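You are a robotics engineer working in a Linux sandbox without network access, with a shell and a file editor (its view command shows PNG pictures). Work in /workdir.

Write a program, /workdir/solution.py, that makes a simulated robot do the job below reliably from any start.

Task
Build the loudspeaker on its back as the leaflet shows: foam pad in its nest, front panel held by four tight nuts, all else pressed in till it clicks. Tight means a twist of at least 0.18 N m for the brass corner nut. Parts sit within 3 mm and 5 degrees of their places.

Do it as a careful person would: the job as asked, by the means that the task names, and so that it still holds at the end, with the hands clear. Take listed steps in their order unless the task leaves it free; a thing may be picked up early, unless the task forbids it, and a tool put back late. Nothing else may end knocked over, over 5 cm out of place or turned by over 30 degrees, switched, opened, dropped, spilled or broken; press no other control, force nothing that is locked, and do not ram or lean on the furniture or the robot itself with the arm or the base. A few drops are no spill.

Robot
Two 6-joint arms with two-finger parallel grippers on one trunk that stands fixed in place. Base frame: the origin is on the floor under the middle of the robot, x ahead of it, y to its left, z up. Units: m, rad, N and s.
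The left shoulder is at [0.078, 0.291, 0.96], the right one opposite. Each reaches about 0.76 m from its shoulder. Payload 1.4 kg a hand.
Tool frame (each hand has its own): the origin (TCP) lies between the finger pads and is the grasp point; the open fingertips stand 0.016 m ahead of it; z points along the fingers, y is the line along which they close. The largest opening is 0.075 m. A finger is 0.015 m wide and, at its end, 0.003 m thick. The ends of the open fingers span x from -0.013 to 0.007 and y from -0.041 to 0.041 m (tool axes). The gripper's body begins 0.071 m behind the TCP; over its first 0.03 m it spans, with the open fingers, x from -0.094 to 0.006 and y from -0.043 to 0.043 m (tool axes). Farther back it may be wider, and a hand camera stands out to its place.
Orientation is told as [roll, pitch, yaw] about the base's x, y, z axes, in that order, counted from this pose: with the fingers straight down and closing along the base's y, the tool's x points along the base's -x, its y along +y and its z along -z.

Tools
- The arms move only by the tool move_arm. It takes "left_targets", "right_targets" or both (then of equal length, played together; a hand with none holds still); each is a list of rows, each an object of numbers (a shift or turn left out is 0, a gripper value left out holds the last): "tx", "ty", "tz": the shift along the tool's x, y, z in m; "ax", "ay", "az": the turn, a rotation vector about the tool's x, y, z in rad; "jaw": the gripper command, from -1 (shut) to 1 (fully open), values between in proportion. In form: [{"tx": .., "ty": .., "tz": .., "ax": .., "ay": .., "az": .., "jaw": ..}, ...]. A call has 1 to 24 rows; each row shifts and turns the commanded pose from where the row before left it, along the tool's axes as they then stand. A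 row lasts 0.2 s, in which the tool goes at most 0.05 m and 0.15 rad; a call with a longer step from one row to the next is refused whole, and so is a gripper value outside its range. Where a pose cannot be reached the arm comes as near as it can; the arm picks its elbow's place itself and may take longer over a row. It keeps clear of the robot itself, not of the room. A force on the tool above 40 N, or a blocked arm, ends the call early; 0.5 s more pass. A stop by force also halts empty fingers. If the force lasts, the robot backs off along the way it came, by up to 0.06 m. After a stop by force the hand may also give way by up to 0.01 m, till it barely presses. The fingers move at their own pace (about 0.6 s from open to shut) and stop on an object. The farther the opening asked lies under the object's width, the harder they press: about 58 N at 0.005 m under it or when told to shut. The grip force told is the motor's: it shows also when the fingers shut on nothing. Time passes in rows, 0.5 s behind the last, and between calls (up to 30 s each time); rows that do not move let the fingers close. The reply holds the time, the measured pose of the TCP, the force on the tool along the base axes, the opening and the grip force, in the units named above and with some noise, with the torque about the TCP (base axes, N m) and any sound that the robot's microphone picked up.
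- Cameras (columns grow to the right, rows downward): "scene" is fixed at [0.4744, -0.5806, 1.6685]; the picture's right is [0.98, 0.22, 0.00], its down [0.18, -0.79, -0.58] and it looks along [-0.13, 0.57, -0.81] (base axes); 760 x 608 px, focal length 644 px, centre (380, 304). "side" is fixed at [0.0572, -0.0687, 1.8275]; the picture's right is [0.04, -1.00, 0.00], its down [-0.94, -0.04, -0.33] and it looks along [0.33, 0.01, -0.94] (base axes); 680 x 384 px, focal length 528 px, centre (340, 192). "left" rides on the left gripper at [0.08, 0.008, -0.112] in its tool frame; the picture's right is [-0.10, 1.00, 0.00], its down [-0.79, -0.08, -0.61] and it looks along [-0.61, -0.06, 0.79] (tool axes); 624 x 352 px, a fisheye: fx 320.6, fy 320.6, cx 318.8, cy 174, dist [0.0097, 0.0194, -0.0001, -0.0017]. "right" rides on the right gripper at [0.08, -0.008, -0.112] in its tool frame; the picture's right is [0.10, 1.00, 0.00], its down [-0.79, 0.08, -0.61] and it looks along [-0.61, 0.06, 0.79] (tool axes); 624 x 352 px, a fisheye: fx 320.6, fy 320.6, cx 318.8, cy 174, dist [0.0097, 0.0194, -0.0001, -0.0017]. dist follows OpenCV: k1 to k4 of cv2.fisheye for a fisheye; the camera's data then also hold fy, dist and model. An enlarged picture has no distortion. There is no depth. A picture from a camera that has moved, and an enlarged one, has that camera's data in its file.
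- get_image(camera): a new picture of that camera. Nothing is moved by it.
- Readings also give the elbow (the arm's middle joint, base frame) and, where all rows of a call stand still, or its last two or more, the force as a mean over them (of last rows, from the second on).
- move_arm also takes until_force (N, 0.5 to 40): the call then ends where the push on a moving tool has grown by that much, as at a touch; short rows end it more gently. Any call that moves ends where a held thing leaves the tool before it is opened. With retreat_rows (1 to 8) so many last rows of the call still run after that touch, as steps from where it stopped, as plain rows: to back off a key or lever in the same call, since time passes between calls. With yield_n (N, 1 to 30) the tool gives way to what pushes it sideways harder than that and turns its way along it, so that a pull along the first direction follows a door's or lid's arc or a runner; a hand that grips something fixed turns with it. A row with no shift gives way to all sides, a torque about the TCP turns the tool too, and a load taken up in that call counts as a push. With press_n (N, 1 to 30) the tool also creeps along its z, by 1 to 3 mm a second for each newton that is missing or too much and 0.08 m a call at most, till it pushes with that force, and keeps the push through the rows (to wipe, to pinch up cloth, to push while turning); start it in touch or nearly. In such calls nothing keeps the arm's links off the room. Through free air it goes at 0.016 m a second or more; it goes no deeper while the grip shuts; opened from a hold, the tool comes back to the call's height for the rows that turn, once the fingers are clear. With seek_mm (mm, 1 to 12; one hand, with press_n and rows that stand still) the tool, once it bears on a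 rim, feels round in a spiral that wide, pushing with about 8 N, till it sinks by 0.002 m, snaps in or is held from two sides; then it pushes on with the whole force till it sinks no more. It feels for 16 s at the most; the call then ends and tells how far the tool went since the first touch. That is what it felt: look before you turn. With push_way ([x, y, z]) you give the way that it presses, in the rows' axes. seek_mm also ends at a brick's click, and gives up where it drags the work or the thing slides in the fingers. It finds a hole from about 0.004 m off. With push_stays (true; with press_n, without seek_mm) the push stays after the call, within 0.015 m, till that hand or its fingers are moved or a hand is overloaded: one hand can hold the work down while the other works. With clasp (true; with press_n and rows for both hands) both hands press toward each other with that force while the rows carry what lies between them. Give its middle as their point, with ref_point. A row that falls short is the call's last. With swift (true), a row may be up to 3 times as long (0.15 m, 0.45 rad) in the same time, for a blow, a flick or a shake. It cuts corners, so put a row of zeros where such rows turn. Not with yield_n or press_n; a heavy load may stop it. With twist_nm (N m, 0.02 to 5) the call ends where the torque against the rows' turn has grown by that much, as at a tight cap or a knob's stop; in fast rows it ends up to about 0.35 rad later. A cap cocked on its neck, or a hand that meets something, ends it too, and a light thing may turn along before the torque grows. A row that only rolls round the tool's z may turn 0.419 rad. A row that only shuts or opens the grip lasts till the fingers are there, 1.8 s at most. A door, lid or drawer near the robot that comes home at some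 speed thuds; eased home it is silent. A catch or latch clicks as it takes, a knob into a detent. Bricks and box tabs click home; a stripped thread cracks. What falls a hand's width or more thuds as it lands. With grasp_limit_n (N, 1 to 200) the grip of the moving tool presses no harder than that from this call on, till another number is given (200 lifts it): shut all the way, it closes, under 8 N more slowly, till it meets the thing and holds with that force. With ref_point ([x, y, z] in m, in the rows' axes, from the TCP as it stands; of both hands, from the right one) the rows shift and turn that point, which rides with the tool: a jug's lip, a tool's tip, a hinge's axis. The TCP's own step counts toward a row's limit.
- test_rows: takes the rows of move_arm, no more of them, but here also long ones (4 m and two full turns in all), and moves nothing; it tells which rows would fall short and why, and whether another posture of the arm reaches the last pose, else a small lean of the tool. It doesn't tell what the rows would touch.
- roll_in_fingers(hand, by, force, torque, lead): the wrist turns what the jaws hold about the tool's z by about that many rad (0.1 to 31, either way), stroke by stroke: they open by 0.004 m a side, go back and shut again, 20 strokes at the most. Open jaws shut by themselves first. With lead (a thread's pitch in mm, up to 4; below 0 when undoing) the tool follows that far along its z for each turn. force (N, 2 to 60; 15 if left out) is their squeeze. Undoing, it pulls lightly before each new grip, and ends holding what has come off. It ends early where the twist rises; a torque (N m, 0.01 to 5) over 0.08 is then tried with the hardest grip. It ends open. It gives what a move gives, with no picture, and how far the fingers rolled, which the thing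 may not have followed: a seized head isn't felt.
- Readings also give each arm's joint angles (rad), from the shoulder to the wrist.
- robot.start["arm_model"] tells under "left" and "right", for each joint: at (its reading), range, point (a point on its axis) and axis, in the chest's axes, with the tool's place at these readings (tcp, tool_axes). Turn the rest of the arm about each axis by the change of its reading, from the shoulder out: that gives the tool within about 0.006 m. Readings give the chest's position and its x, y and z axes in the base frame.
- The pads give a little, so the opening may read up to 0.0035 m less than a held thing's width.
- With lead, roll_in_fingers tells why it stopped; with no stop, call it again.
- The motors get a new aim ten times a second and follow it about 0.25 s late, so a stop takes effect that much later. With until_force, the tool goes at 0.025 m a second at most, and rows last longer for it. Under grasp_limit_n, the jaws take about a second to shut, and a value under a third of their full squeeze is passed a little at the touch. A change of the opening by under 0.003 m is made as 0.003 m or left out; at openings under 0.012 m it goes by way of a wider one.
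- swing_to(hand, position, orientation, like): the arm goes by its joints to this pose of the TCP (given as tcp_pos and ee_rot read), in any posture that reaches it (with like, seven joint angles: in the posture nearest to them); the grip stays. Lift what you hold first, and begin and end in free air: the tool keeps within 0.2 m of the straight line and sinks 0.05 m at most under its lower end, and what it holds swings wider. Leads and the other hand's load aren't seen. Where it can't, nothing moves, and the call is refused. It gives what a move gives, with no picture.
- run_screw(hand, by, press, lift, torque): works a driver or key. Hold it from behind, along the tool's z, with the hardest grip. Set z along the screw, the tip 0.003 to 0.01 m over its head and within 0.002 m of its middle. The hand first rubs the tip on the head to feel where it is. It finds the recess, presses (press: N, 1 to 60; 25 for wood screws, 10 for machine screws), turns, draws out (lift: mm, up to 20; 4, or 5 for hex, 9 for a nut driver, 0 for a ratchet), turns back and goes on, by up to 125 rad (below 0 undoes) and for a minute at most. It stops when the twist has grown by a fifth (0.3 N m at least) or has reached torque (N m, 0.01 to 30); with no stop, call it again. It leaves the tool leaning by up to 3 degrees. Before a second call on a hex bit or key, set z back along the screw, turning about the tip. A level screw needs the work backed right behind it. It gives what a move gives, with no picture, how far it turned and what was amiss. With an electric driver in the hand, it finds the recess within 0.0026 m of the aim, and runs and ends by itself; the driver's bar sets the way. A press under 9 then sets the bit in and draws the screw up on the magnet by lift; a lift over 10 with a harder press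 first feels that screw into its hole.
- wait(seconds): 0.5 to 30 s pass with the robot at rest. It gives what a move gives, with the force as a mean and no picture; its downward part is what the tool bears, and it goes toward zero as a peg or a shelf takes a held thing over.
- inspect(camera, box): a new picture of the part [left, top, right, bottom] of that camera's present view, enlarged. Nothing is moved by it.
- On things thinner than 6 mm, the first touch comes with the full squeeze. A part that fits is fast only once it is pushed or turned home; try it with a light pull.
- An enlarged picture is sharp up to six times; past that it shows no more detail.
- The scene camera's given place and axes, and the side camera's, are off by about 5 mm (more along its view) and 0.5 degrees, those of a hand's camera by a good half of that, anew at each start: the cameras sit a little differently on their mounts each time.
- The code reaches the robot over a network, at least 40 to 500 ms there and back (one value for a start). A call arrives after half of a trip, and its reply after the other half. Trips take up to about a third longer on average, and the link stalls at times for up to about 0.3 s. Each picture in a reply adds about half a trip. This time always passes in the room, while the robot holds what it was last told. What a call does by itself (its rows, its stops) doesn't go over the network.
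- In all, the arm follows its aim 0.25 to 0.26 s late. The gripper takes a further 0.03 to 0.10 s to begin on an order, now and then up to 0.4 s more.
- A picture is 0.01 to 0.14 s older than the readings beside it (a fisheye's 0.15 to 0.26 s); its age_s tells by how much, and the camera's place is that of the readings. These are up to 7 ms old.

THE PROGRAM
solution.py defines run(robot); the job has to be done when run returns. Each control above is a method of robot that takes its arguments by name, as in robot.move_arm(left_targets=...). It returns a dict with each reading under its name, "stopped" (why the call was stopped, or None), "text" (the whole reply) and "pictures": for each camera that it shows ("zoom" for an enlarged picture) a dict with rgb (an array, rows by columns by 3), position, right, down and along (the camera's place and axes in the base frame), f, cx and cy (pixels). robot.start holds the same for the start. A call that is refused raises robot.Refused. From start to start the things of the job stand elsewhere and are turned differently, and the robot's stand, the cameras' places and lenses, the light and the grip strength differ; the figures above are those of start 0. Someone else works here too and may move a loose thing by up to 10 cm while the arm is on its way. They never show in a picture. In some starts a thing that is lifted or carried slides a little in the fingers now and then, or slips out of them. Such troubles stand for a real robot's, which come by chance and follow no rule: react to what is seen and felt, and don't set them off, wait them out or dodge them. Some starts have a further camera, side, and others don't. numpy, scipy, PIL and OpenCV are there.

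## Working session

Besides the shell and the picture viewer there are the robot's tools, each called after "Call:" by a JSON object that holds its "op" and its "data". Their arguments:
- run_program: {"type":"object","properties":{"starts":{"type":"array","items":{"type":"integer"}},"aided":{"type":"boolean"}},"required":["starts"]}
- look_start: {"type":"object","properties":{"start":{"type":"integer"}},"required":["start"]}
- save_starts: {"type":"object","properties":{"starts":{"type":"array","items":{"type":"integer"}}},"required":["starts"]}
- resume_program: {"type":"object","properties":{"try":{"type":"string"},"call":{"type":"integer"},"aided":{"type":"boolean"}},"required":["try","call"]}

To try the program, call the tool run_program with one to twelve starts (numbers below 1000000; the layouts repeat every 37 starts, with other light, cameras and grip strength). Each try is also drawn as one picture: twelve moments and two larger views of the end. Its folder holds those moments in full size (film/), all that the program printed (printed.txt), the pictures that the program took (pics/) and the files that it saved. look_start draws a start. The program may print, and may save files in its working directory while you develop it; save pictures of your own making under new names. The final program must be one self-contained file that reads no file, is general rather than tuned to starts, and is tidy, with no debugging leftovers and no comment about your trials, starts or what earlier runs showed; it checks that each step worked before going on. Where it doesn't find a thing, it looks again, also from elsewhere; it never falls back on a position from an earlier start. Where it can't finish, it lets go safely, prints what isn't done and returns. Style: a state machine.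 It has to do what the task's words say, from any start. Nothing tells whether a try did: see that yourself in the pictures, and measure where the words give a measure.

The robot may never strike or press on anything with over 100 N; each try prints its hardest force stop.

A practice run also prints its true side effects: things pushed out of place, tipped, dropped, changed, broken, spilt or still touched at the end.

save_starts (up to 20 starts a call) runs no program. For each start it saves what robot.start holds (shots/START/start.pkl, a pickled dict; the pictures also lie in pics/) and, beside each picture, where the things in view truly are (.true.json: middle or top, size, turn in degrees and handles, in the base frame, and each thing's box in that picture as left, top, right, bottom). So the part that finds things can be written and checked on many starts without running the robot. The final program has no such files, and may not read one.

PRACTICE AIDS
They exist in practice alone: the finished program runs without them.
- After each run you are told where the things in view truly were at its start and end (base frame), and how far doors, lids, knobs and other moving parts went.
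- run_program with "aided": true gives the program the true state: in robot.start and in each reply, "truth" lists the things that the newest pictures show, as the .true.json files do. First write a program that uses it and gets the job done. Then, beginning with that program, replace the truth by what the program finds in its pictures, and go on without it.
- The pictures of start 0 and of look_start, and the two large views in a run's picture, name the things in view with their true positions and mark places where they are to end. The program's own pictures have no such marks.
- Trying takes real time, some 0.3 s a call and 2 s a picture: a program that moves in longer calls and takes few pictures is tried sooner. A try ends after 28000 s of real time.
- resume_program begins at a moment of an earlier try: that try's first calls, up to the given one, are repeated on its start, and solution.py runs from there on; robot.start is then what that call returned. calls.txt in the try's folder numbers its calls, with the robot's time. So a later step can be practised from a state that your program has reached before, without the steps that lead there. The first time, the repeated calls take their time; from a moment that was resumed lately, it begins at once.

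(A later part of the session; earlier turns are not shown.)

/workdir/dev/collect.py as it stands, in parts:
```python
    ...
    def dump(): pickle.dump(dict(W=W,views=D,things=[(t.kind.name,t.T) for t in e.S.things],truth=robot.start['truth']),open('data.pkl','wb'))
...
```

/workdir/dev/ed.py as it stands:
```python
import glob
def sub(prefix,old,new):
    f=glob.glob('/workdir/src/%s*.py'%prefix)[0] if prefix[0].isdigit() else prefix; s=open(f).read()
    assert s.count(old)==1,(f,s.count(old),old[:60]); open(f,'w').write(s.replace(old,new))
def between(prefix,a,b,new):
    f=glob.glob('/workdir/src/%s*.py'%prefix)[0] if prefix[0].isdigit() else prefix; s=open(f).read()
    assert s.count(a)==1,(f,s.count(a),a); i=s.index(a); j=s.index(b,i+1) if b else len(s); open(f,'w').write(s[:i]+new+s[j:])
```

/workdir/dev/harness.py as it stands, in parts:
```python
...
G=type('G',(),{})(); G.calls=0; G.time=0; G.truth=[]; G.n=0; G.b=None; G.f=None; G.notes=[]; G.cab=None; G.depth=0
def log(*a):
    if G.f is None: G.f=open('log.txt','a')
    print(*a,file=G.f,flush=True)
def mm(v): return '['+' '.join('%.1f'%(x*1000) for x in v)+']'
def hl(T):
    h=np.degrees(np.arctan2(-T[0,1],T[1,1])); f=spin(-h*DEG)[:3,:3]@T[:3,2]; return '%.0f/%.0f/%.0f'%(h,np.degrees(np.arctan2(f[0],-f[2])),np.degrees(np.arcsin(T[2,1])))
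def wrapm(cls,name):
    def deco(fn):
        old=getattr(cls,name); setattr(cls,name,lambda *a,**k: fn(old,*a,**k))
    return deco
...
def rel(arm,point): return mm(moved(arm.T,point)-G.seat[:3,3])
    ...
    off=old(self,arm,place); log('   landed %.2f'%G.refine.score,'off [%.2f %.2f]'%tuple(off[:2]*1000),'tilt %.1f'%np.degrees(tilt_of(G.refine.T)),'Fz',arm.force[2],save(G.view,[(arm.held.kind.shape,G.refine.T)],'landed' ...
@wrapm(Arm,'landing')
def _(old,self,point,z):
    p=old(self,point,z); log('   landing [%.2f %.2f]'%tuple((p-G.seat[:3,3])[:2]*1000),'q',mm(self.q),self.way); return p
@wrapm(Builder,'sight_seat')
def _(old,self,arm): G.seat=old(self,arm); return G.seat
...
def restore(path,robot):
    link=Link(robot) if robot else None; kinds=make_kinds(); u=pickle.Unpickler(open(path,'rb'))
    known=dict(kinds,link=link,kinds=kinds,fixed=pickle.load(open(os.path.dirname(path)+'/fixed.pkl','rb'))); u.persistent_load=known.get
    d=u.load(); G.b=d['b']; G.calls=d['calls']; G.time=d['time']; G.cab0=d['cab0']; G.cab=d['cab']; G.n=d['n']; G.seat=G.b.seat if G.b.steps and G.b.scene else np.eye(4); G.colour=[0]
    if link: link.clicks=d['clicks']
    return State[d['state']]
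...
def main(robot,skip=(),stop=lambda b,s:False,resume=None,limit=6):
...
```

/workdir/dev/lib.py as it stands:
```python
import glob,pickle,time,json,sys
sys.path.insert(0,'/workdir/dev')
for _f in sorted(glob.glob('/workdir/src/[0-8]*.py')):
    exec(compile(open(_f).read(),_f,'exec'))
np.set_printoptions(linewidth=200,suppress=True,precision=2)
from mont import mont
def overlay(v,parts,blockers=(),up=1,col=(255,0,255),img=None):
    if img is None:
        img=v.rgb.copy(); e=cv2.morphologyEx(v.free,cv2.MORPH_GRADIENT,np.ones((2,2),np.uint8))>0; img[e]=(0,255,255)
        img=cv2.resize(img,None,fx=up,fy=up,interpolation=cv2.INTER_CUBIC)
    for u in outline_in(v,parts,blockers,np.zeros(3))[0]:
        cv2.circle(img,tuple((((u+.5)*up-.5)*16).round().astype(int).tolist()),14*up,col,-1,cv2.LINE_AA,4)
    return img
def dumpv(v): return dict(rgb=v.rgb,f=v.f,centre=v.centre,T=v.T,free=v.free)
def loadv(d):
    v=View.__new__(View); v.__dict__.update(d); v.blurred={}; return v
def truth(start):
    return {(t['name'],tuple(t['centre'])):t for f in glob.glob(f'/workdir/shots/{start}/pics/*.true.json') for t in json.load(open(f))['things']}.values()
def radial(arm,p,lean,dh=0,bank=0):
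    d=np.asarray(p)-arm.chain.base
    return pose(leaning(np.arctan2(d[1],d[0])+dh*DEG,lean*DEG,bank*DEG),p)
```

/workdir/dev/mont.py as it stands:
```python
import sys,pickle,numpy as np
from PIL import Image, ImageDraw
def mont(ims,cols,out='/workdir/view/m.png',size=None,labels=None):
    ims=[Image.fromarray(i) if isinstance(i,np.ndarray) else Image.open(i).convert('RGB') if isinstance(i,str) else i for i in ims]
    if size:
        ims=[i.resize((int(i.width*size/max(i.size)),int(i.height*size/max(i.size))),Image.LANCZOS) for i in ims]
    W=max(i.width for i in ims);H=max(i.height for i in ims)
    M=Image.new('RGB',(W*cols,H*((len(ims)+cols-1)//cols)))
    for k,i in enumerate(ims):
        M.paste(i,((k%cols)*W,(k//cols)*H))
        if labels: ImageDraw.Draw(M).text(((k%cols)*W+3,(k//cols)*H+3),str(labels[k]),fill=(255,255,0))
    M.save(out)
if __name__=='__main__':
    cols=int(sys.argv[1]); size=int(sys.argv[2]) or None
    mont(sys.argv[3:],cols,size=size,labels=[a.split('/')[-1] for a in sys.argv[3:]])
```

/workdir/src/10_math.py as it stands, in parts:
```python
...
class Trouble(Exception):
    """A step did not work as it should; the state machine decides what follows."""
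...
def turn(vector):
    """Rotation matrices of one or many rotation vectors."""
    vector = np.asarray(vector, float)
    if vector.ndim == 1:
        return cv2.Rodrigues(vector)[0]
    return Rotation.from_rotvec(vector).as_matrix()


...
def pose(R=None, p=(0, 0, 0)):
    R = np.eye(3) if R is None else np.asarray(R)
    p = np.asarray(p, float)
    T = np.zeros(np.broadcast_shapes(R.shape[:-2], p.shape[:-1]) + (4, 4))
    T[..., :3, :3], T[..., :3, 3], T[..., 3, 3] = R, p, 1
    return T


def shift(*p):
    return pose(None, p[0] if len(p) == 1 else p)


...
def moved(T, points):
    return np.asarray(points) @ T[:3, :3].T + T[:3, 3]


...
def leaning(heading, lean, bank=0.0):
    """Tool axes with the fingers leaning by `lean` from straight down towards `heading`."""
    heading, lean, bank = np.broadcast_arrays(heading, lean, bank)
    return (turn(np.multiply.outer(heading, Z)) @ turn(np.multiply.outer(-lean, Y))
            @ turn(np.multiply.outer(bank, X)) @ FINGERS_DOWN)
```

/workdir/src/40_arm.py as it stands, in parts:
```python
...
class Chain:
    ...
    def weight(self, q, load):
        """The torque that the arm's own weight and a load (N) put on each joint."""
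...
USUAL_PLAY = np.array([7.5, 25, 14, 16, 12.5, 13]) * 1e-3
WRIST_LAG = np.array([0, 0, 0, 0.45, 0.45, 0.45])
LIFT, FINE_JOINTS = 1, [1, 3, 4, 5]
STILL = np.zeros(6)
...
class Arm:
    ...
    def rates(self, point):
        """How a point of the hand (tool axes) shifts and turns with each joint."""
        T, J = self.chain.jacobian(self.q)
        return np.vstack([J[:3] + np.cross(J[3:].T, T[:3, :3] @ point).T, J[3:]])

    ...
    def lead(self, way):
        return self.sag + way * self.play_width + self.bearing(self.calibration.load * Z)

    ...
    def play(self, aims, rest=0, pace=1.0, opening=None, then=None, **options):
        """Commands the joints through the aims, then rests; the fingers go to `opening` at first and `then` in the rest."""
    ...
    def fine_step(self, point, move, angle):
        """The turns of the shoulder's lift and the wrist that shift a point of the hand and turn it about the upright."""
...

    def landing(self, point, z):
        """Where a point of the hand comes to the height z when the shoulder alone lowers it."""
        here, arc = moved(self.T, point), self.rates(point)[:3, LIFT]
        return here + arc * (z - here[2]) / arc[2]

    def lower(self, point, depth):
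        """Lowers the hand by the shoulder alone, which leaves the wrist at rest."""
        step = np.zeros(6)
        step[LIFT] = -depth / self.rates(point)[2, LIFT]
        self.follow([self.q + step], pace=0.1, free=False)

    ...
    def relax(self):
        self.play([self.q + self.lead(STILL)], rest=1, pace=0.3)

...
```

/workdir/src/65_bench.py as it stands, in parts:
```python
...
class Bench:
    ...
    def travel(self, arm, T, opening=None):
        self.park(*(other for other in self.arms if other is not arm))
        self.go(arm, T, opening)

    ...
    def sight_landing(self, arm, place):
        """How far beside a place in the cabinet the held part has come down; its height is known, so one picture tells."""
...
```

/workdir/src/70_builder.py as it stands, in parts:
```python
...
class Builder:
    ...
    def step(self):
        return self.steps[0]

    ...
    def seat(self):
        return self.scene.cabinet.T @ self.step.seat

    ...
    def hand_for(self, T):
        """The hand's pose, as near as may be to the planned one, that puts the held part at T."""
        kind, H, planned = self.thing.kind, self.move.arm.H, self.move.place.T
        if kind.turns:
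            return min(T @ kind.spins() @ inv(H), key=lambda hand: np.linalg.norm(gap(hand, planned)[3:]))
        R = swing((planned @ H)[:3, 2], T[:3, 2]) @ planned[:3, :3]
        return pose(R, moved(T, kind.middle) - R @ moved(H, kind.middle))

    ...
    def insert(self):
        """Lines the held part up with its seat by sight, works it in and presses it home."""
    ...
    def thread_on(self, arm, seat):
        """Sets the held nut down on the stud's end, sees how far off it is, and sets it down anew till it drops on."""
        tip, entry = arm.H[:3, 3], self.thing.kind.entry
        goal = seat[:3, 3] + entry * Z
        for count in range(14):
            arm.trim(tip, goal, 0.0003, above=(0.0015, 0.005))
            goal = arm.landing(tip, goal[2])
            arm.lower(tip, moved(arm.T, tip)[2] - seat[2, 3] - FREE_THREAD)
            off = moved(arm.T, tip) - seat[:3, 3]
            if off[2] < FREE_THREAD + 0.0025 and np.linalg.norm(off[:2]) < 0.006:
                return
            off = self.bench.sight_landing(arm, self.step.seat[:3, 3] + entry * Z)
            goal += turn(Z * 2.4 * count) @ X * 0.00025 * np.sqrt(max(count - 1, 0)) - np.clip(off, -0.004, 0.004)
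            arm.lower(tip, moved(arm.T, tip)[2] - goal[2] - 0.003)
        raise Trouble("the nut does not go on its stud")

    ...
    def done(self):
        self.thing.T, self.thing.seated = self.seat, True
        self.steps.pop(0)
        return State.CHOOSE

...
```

```bash
cd /workdir && grep "search" runs/030_start4/log.txt | cut -c1-200 | head -12; awk '/^INSERT nut c143/{n++} n>=1' runs/030_start3/log.txt | sed -n 6,24p | cut -c1-150; python3 dev/mont.py 2 500 runs/030_start4/my009* runs/030_start4/my010* runs/030_start3/my025* runs/030_start3/my026*
```

```text
   search woofer 25 0.53[80.4 -160.0 31.6] 0.23[96.5 -139.8 40.6]
   search ring 25 0.59[79.9 -299.6 3.3]
   search foam 25 0.64[75.8 325.4 12.9] 0.41[61.2 340.9 12.8] 0.36[90.0 347.4 19.2]
   search crossover 25 0.38[-101.2 385.0 14.4]
   search tweeter 25 0.29[86.5 129.2 42.4]
   search tube 25 0.42[-47.0 -329.9 14.0] 0.37[-20.9 231.8 41.1] 0.35[-43.8 127.5 33.3] 0.34[-78.6 228.4 35.8] 0.34[-7.6 124.9 36.7] 0.32[-103.3 127.2 35.9]
   search capacitor 25 0.46[-137.2 77.2 7.8] 0.18[38.4 -32.0 18.1]
   search nut 25 0.65[-104.8 -245.9 1.9] 0.65[-105.4 -187.4 2.2] 0.62[-104.3 -304.2 2.3] 0.62[-105.6 -129.9 5.1] 0.39[-31.7 -213.9 8.8] 0.33[235.0 367.5 -4.0]
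   cabinet 0.66/276 [0.2 0.5 -0.5] [-0.0 1.4 1.5] total [-1.1 -0.4 1.5] #24
      ~cmd [-0.7 -5.9 -5.3 -23.8 -15.6 -0.0] got [-1.4 1.3 2.2 -13.1 -5.2 3.2]
      ~cmd [-0.7 -5.9 -5.3 22.9 -17.6 0.0] got [-1.5 -0.6 1.5 7.9 -3.2 -1.2]
      ~cmd [-0.7 -5.9 -5.3 17.2 -20.8 0.0] got [-1.2 0.9 -1.9 5.4 -7.1 0.9]
      ~cmd [-0.7 -5.9 -5.3 -22.9 16.4 0.0] got [-0.1 -1.2 2.9 -3.3 5.4 0.8]
      ~cmd [-0.7 -5.9 -5.3 -29.1 0.2 0.0] got [1.1 -0.0 -1.3 -12.9 -1.9 -0.2]
      ~cmd [-0.7 -5.9 -5.3 24.7 20.0 0.0] got [-0.5 0.9 -0.7 2.2 4.7 -0.4]
   trim -30/16/0 [-0.3 0.4 3.2] -> [2.6 -1.4 2.1] 6 calls
   landing [2.34 -1.17] q [542.7 729.8 1124.0 970.0 1561.3 77.8] [ 1. -1. -1.  1.  1. -1.]
      ~cmd [-0.7 33.1 -5.3 -1.9 0.2 0.0] got [0.2 2.2 1.2 -1.5 -1.1 0.2]
   lower [2.6 -1.7 14.3]
   cabinet 0.65/277 [1.7 0.6 -0.4] [-2.8 0.4 1.7] total [0.6 -0.2 3.2] #25
   landed 0.65 off [3.22 -3.58] tilt 1.0 Fz 0.3 #26
      ~cmd [-0.7 -28.9 -5.3 -1.9 0.2 0.0] got [0.4 -2.9 -2.0 2.9 0.3 0.3]
   lower [1.6 -1.2 14.5]
      ~cmd [-0.7 -5.9 -5.3 30.2 24.8 0.0] got [-0.2 0.0 3.7 20.0 8.1 0.4]
      ~cmd [-0.7 -5.9 -5.3 -25.9 16.6 -0.0] got [-0.3 2.4 -5.4 -10.7 5.0 -0.7]
      ~cmd [-0.7 -5.9 -5.3 22.8 -19.4 -0.0] got [-0.8 -0.1 1.0 19.7 -5.6 0.7]
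      ~cmd [-0.7 -5.9 -5.3 -30.5 -24.0 -0.0] got [-0.6 -0.7 1.8 -6.0 -11.1 -1.6]
```

View /workdir/view/m.png

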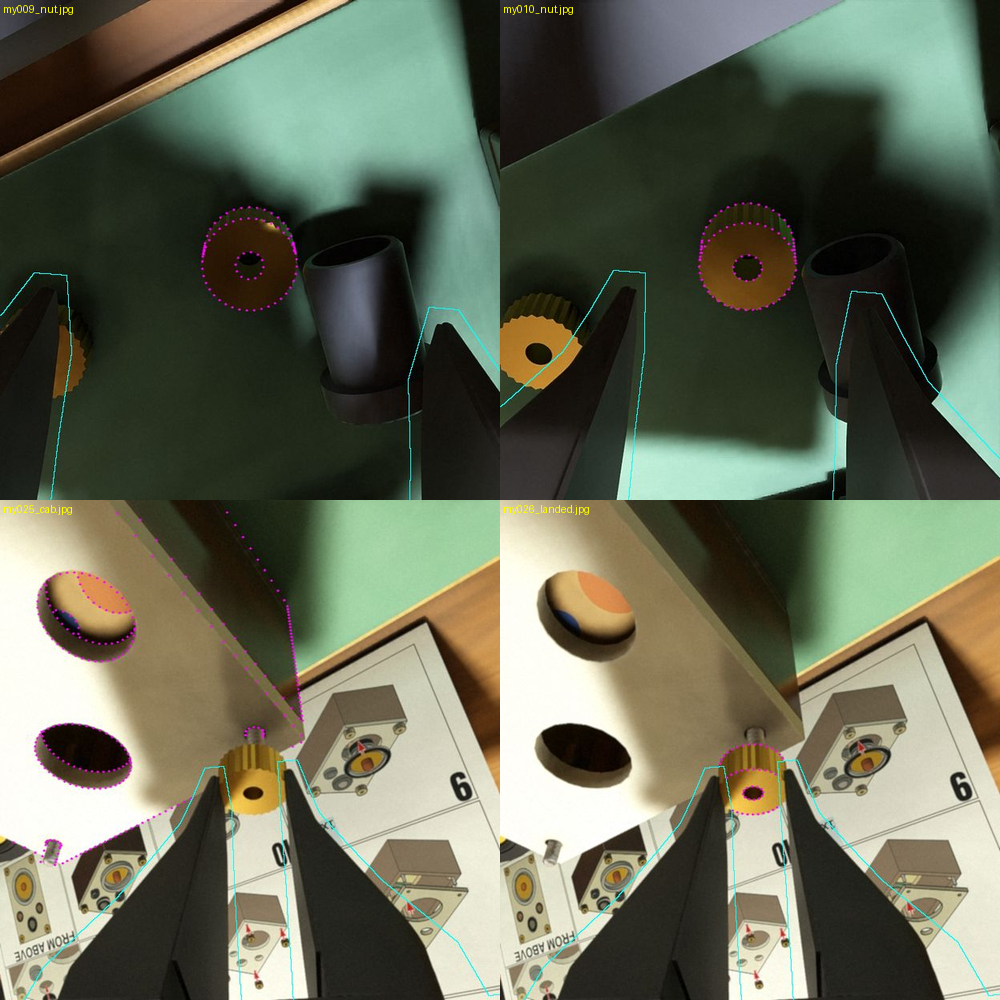

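```bash
cd /workdir && cat > solution.py <<'E'
import sys,os; sys.path.insert(0,'/workdir/dev')
import harness
from harness import *
R=[]
@wrapm(Arm,'read')
def _(old,self,reply): old(self,reply); self.raw=np.array(reply[f'{self.side}_joint angles'])[JOINTS]
def run(robot):
    restore('/workdir/runs/030_start3/ck0143.pkl',robot); G.state='X'
    b=G.b; bench=b.bench; arm=b.move.arm
    def steps(tag,j,d,n):
        for i in range(n):
            aim=arm.aim.copy(); aim[j]+=d; arm.play([aim],rest=2); R.append((tag,j,arm.aim.copy(),arm.q.copy(),arm.raw.copy(),arm.chain.weight(arm.q,0)))
    T=b.hand_for(shift(0,0,.06)@b.seat)
    for tag,P in (('far',T),('near',pose(leaning(-.3,0),[.3,.2,.95]))):
        bench.travel(arm,P); log(tag,arm.sag*1000,arm.play_width*1000); arm.relax()
        steps(tag,0,0,4)
        steps(tag,1,.005,13); steps(tag,1,-.03,1); steps(tag,1,-.005,15); steps(tag,1,.03,1)
        if tag=='far':
            steps(tag,3,.003,12); steps(tag,3,-.02,1); steps(tag,3,-.003,12); steps(tag,3,.015,1)
            steps(tag,4,.003,10); steps(tag,4,-.015,1); steps(tag,4,-.003,10)
    pickle.dump(R,open('R.pkl','wb'))
E
```

```text
(no output)
```

Call:
{"op": "resume_program", "data": {"try": "030_start3", "call": 143, "aided": true}}

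```text
start 3: the program ran to its end; ended at 398 s after 120 calls; force stops 0; side effects: spk nut1 is still touched; picture: runs/031_start3/film.png
truly, at the start (base frame, m): yellow foam pad middle [0.451, 0.319, 0.784], turned -90.0 degrees; cream front panel middle [0.376, 0.172, 0.789], turned -90.0 degrees; green crossover board middle [0.351, 0.365, 0.785], turned -125.0 degrees; blue capacitor middle [0.235, 0.19, 0.779], turned -96.0 degrees; brass corner nut middle [0.273, -0.112, 0.776], turned 5.0 degrees; brass corner nut middle [0.274, -0.177, 0.776], turned 151.0 degrees; brass corner nut middle [0.271, -0.252, 0.776], turned -90.0 degrees; brass corner nut middle [0.271, -0.31, 0.776], turned -90.0 degrees; woofer middle [0.456, -0.166, 0.803], turned -90.0 degrees; silver trim ring middle [0.456, -0.306, 0.775], turned -90.0 degrees; tweeter middle [0.338, -0.112, 0.786], turned 138.0 degrees; grey port tube middle [0.32, -0.359, 0.785], turned 28.0 degrees; grey port tube middle [0.296, -0.23, 0.785], turned 166.0 degrees; speaker cabinet middle [0.376, -0.006, 0.823], turned -90.0 degrees; speaker work board middle [0.376, -0.006, 0.773], turned -90.0 degrees; loudspeaker leaflet middle [0.632, -0.095, 0.893], turned -91.0 degrees
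truly, at the end (base frame, m): yellow foam pad middle [0.451, 0.319, 0.784], turned -90.0 degrees; cream front panel middle [0.375, -0.006, 0.86], turned -90.0 degrees; green crossover board middle [0.351, 0.365, 0.785], turned -125.0 degrees; blue capacitor middle [0.236, 0.189, 0.779], turned -30.0 degrees; brass corner nut middle [0.279, -0.063, 0.876], turned -141.0 degrees; brass corner nut middle [0.295, 0.201, 0.938], turned -174.0 degrees; brass corner nut middle [0.271, -0.252, 0.776], turned -90.0 degrees; brass corner nut middle [0.271, -0.31, 0.776], turned -90.0 degrees; woofer middle [0.456, -0.166, 0.803], turned -90.0 degrees; silver trim ring middle [0.456, -0.306, 0.775], turned -90.0 degrees; tweeter middle [0.338, -0.112, 0.786], turned 138.0 degrees; grey port tube middle [0.317, -0.355, 0.784], turned 107.0 degrees; grey port tube middle [0.296, -0.235, 0.784], turned -116.0 degrees; speaker cabinet middle [0.376, -0.006, 0.823], turned -90.0 degrees; speaker work board middle [0.376, -0.006, 0.773], turned -90.0 degrees; coffee pot middle [0.57, -0.413, 0.805], turned 90.0 degrees
truly, parts that move: lighter trigger slides from 0 (shut) to 3 (open) mm: -0 at the start, -0 to -0 on the way, -0 at the end
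```

```bash
cd /workdir && cat runs/031_start3/log.txt | cut -c1-200; python3 - <<'E'
import pickle,numpy as np,matplotlib
E
python3 - <<'E'
import pickle,numpy as np
R=pickle.load(open('/workdir/runs/031_start3/R.pkl','rb'))
np.set_printoptions(precision=1,suppress=True,linewidth=200)
for tag in ('far','near'):
    r=[x for x in R if x[0]==tag]; q0=r[0][3]; print(tag,q0*1000,'torque',r[0][5])
    d=np.array([x[3]-x[4] for x in r])*1000; print('pose-raw mean',d.mean(0),'sd',d.std(0))
    print('rest sd pose',np.std([x[3] for x in r[:4]],0)*1000,'raw',np.std([x[4] for x in r[:4]],0)*1000)
    for j in (1,3,4):
        rr=[x for x in r if x[1]==j]
        if not rr: continue
        off=d.mean(0)[j]/1000
        print('j',j+1); print(' cmd ',' '.join('%3.0f'%((x[2][j]-q0[j])*1000) for x in rr)); print(' pose',' '.join('%3.0f'%((x[3][j]-q0[j])*1000) for x in rr)); print(' raw ',' '.join('%3.0f'%((x[4][j]+off-q0[j])*1000) for x in rr))
        print(' others sd pose',np.std([x[3] for x in rr],0)*1000,'raw',np.std([x[4] for x in rr],0)*1000)
E
```

```text
far [ 1.08 -3.4  -7.76 -2.43  0.17  0.36] [ 3.75 21.11 18.6  17.87 14.94 16.75]
near [ 1.09 -3.93 -6.3  -4.85  0.77  0.7 ] [ 3.75 21.36 19.18 16.64 14.65 16.93]
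far [ 530.1  733.8  949.3 1173.4 1564.8   68.3] torque [ 0.  11.   5.6  0.7  0.  -0. ]
pose-raw mean [-0.6 -0.6  1.8 -0.9 -0.1  0. ] sd [0.7 1.1 1.8 1.5 0.9 0.7]
rest sd pose [0. 0. 0. 0. 0. 0.] raw [0. 0. 0. 0. 0. 0.]
j 2
 cmd   -5   0   5  10  15  20  25  30  35  40  45  50  55  25  20  15  10   5   0  -5 -10 -15 -20 -25 -30 -35 -40 -45 -50 -20
 pose   0  -0  -1  -1   1   1  13  13  24  25  32  32  32  34  33  33  33  33  34  33  27  26  25  12   1   1  -7  -8 -10 -11
 raw   -1  -1  -1   1   1   1  15  15  23  25  34  34  34  32  32  32  32  32  32  32  27  27  25  11   3   3  -6  -6 -11 -10
 others sd pose [ 0.5 16.2  3.4  2.   0.9  0.9] raw [ 1.  15.8  2.7  1.5  1.   1. ]
j 4
 cmd   -4  -1   2   5   8  11  14  17  20  23  26  29   9   6   3   0  -3  -6  -9 -12 -15 -18 -21 -24 -27 -12
 pose  -0   0  -0  -1  -1  -1  -1   8   9  10  15  12  10  11  11  11   9   9   9   9  -8  -9 -10 -14 -14 -14
 raw   -1  -1  -1  -1  -1  -1   1   8   8   8  15  15  13  13  13  13   9   9   9   9  -8  -8  -8 -13 -13 -12
 others sd pose [0.5 0.9 2.2 9.  0.7 0.9] raw [0.9 0.  1.2 9.  1.  1. ]
j 5
 cmd    1   4   7  10  13  16  19  22  25  28  13  10   7   4   1  -2  -5  -8 -11 -14 -17
 pose  -1  -1  -0  -0   2   2   1  10  10  10   8   9   7   7   7   7   7   6   2   2   2
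 raw    1   1   1   1   2   2   2   9   9   9   8   9   8   8   6   6   6   4   2   2   2
 others sd pose [0.6 0.8 1.5 1.1 3.7 0.5] raw [1.  0.  0.  0.3 3.2 0.7]
near [ 370.3   96.5 1836.1 1192.  1547.7  120.4] torque [ 0.   5.9  5.1  0.2  0.  -0. ]
pose-raw mean [-0.6 -0.9  1.5 -0.8  0.  -0.6] sd [0.9 0.9 0.8 0.9 0.5 0.7]
rest sd pose [0. 0. 0. 0. 0. 0.] raw [0. 0. 0. 0. 0. 0.]
j 2
 cmd    0   5  10  15  20  25  30  35  40  45  50  55  60  30  25  20  15  10   5   0  -5 -10 -15 -20 -25 -30 -35 -40 -45 -15
 pose   1  -0   2   2   3   3  15  17  17  30  32  33  45  44  43  42  41  33  32  22  21  12  12   3   3 -10 -12 -17 -20 -18
 raw    1   1   1   1   2   2  15  18  18  30  32  32  46  44  44  43  43  32  32  22  22  13  13   4   4  -8 -13 -17 -18 -18
 others sd pose [ 1.  19.6  1.2  1.1  0.5  0.6] raw [ 1.5 19.7  0.9  1.1  0.   0. ]Traceback (most recent call last):
  File "<stdin>", line 1, in <module>
ModuleNotFoundError: No module named 'matplotlib'
```

```bash
cd /workdir; cd dev && python3 - <<'E'
from ed import *
between('40','    def landing(self, point, z):','    def lower(self, point, depth):','''    def touch_down(self, q, point, depth):
        """Lifts the hand, and lowers it through the joint angles q till a point of it is so much deeper or meets something.

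        The wrist takes a run-up, always from the same side, so that it stops at the same distance from its command.
        """
        lift, wrist = np.eye(6)[LIFT], np.eye(6)[3] + np.eye(6)[4]
        down = lift / abs(self.rates(point)[2, LIFT])
        high, ready = q - 0.011 * down + self.lead(-lift), q + self.lead(lift + wrist)
        self.play([high] * 2 + [high - wrist * (0.025 + self.play_width)] * 2 + [high] + [high + wrist * self.play_width] * 3
                  + [ready - 0.008 * down, ready, ready + depth * down + BREAKAWAY * lift], rest=2)

''')
sub('40','''WRIST_LAG = np.array([0, 0, 0, 0.45, 0.45, 0.45])
''','''WRIST_LAG, BREAKAWAY = np.array([0, 0, 0, 0.45, 0.45, 0.45]), 0.012
''')
between('70','        tip, entry = arm.H[:3, 3], self.thing.kind.entry','        raise Trouble("the nut does not go on its stud")','''        tip, entry = arm.H[:3, 3], self.thing.kind.entry
        q, move = arm.q, seat[:3, 3] + entry * Z - moved(arm.T, tip)
        for count in range(16):
            q = q + arm.fine_step(tip, move, None)[0]
            arm.touch_down(q, tip, entry - FREE_THREAD)
            off = moved(arm.T, tip) - seat[:3, 3]
            if off[2] < FREE_THREAD + 0.0025 and np.linalg.norm(off[:2]) < 0.007:
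                return
            off = self.bench.sight_landing(arm, self.step.seat[:3, 3] + entry * Z)
            wish = turn(Z * 2.4 * count) @ X * 0.0003 * np.sqrt(max(count - 3, 0))
            move = np.clip(wish - off, -0.004, 0.004) * (0.8 if count else 1)
''')
H='/workdir/dev/harness.py'
between(H,"@wrapm(Arm,'landing')","@wrapm(Builder,'sight_seat')",'''@wrapm(Arm,'touch_down')
def _(old,self,q,point,depth):
    old(self,q,point,depth); log('   peck',hl(self.T),rel(self,point),'lag',mm(self.aim-self.q),'want',mm(q[3:5]),'rate',mm(self.rates(point)[2,1:5]))
''')
E
cat > ../solution.py <<'E'
import sys,os; sys.path.insert(0,'/workdir/dev')
import harness
from harness import *
@wrapm(Builder,'screw')
def _(old,self): return self.done()
@wrapm(Builder,'thread_on')
def _(old,self,arm,seat):
    old(self,arm,seat); log('   IN'); self.bench.sight_landing(arm,self.step.seat[:3,3]+.006*Z)
def run(robot):
    inner=('crossover','capacitor','foam'); top=('tube','tweeter','woofer','ring')
    harness.main(robot,skip=inner+top,limit=2)
E
python3 names.py | grep -v "unused local"; cd ..; for s in 3 4 5 10 11 12; do awk '/^INSERT nut/{n++} n==1' runs/030_start$s/log.txt | grep "landed\|IN \[" | sed 's/landed//; s/tilt.*//; s/IN.*/IN/' | tr -d '\n' | tr -s ' '; echo; done; grep -B3 -A3 "TROUBLE" runs/030_start12/log.txt | head -24 | cut -c1-170
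```

```text
unused: ['run']
unused methods: ['survey', 'choose', 'search', 'plan', 'check', 'screw', 'tighten', 'recover', 'finish']
long lines: [909]
 IN 0.61 off [0.15 -0.24] 
 IN 0.70 off [-0.97 -0.47] 

 IN 0.35 off [-0.10 0.43] 
 0.68 off [0.53 0.45] 0.66 off [-0.16 1.04] IN 0.62 off [0.22 -0.17] 
 0.63 off [2.04 -1.93] 0.66 off [-1.87 -1.15] 0.67 off [-0.05 0.49] 0.61 off [2.03 2.10] 0.64 off [-3.24 -1.74] 0.68 off [-2.44 -1.43] 0.64 off [1.13 -1.74] 0.67 off [-1.80 2.54] IN 0.58 off [0.79 1.42] 
SEARCH nut c190 t343
   search nut 2 0.13[274.1 223.3 5.0]
LOOK nut c194 t347
   TROUBLE Trouble('no place to look from')
RECOVER nut c194 t347
nut: no place to look from
   jaw 87 -> 75.0
LOOK nut c198 t355
   TROUBLE Trouble('no place to look from')
RECOVER nut c198 t355
nut: no place to look from
   jaw 87 -> 75.0
LOOK nut c202 t361
   TROUBLE Trouble('no place to look from')
RECOVER nut c202 t361
nut: no place to look from
   jaw 87 -> 75.0
LOOK nut c206 t367
   TROUBLE Trouble('no place to look from')
RECOVER nut c206 t367
nut: no place to look from
   jaw 87 -> 75.0
LOOK nut c210 t374
   TROUBLE Trouble('no place to look from')
```

```bash
cd /workdir && cat solution.py && wc -l src/* && ls
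```

```text
import sys,os; sys.path.insert(0,'/workdir/dev')
import harness
from harness import *
@wrapm(Builder,'screw')
def _(old,self): return self.done()
@wrapm(Builder,'thread_on')
def _(old,self,arm,seat):
    old(self,arm,seat); log('   IN'); self.bench.sight_landing(arm,self.step.seat[:3,3]+.006*Z)
def run(robot):
    inner=('crossover','capacitor','foam'); top=('tube','tweeter','woofer','ring')
    harness.main(robot,skip=inner+top,limit=2)
   133 src/10_math.py
   301 src/20_vision.py
   138 src/30_models.py
   424 src/40_arm.py
   219 src/50_scene.py
   201 src/55_find.py
   222 src/60_plan.py
   206 src/65_bench.py
   411 src/70_builder.py
     4 src/90_main.py
  2259 total
build.py
dev
pics
runs
shots
solution.py
src
start0
tools_sum.py
view
```

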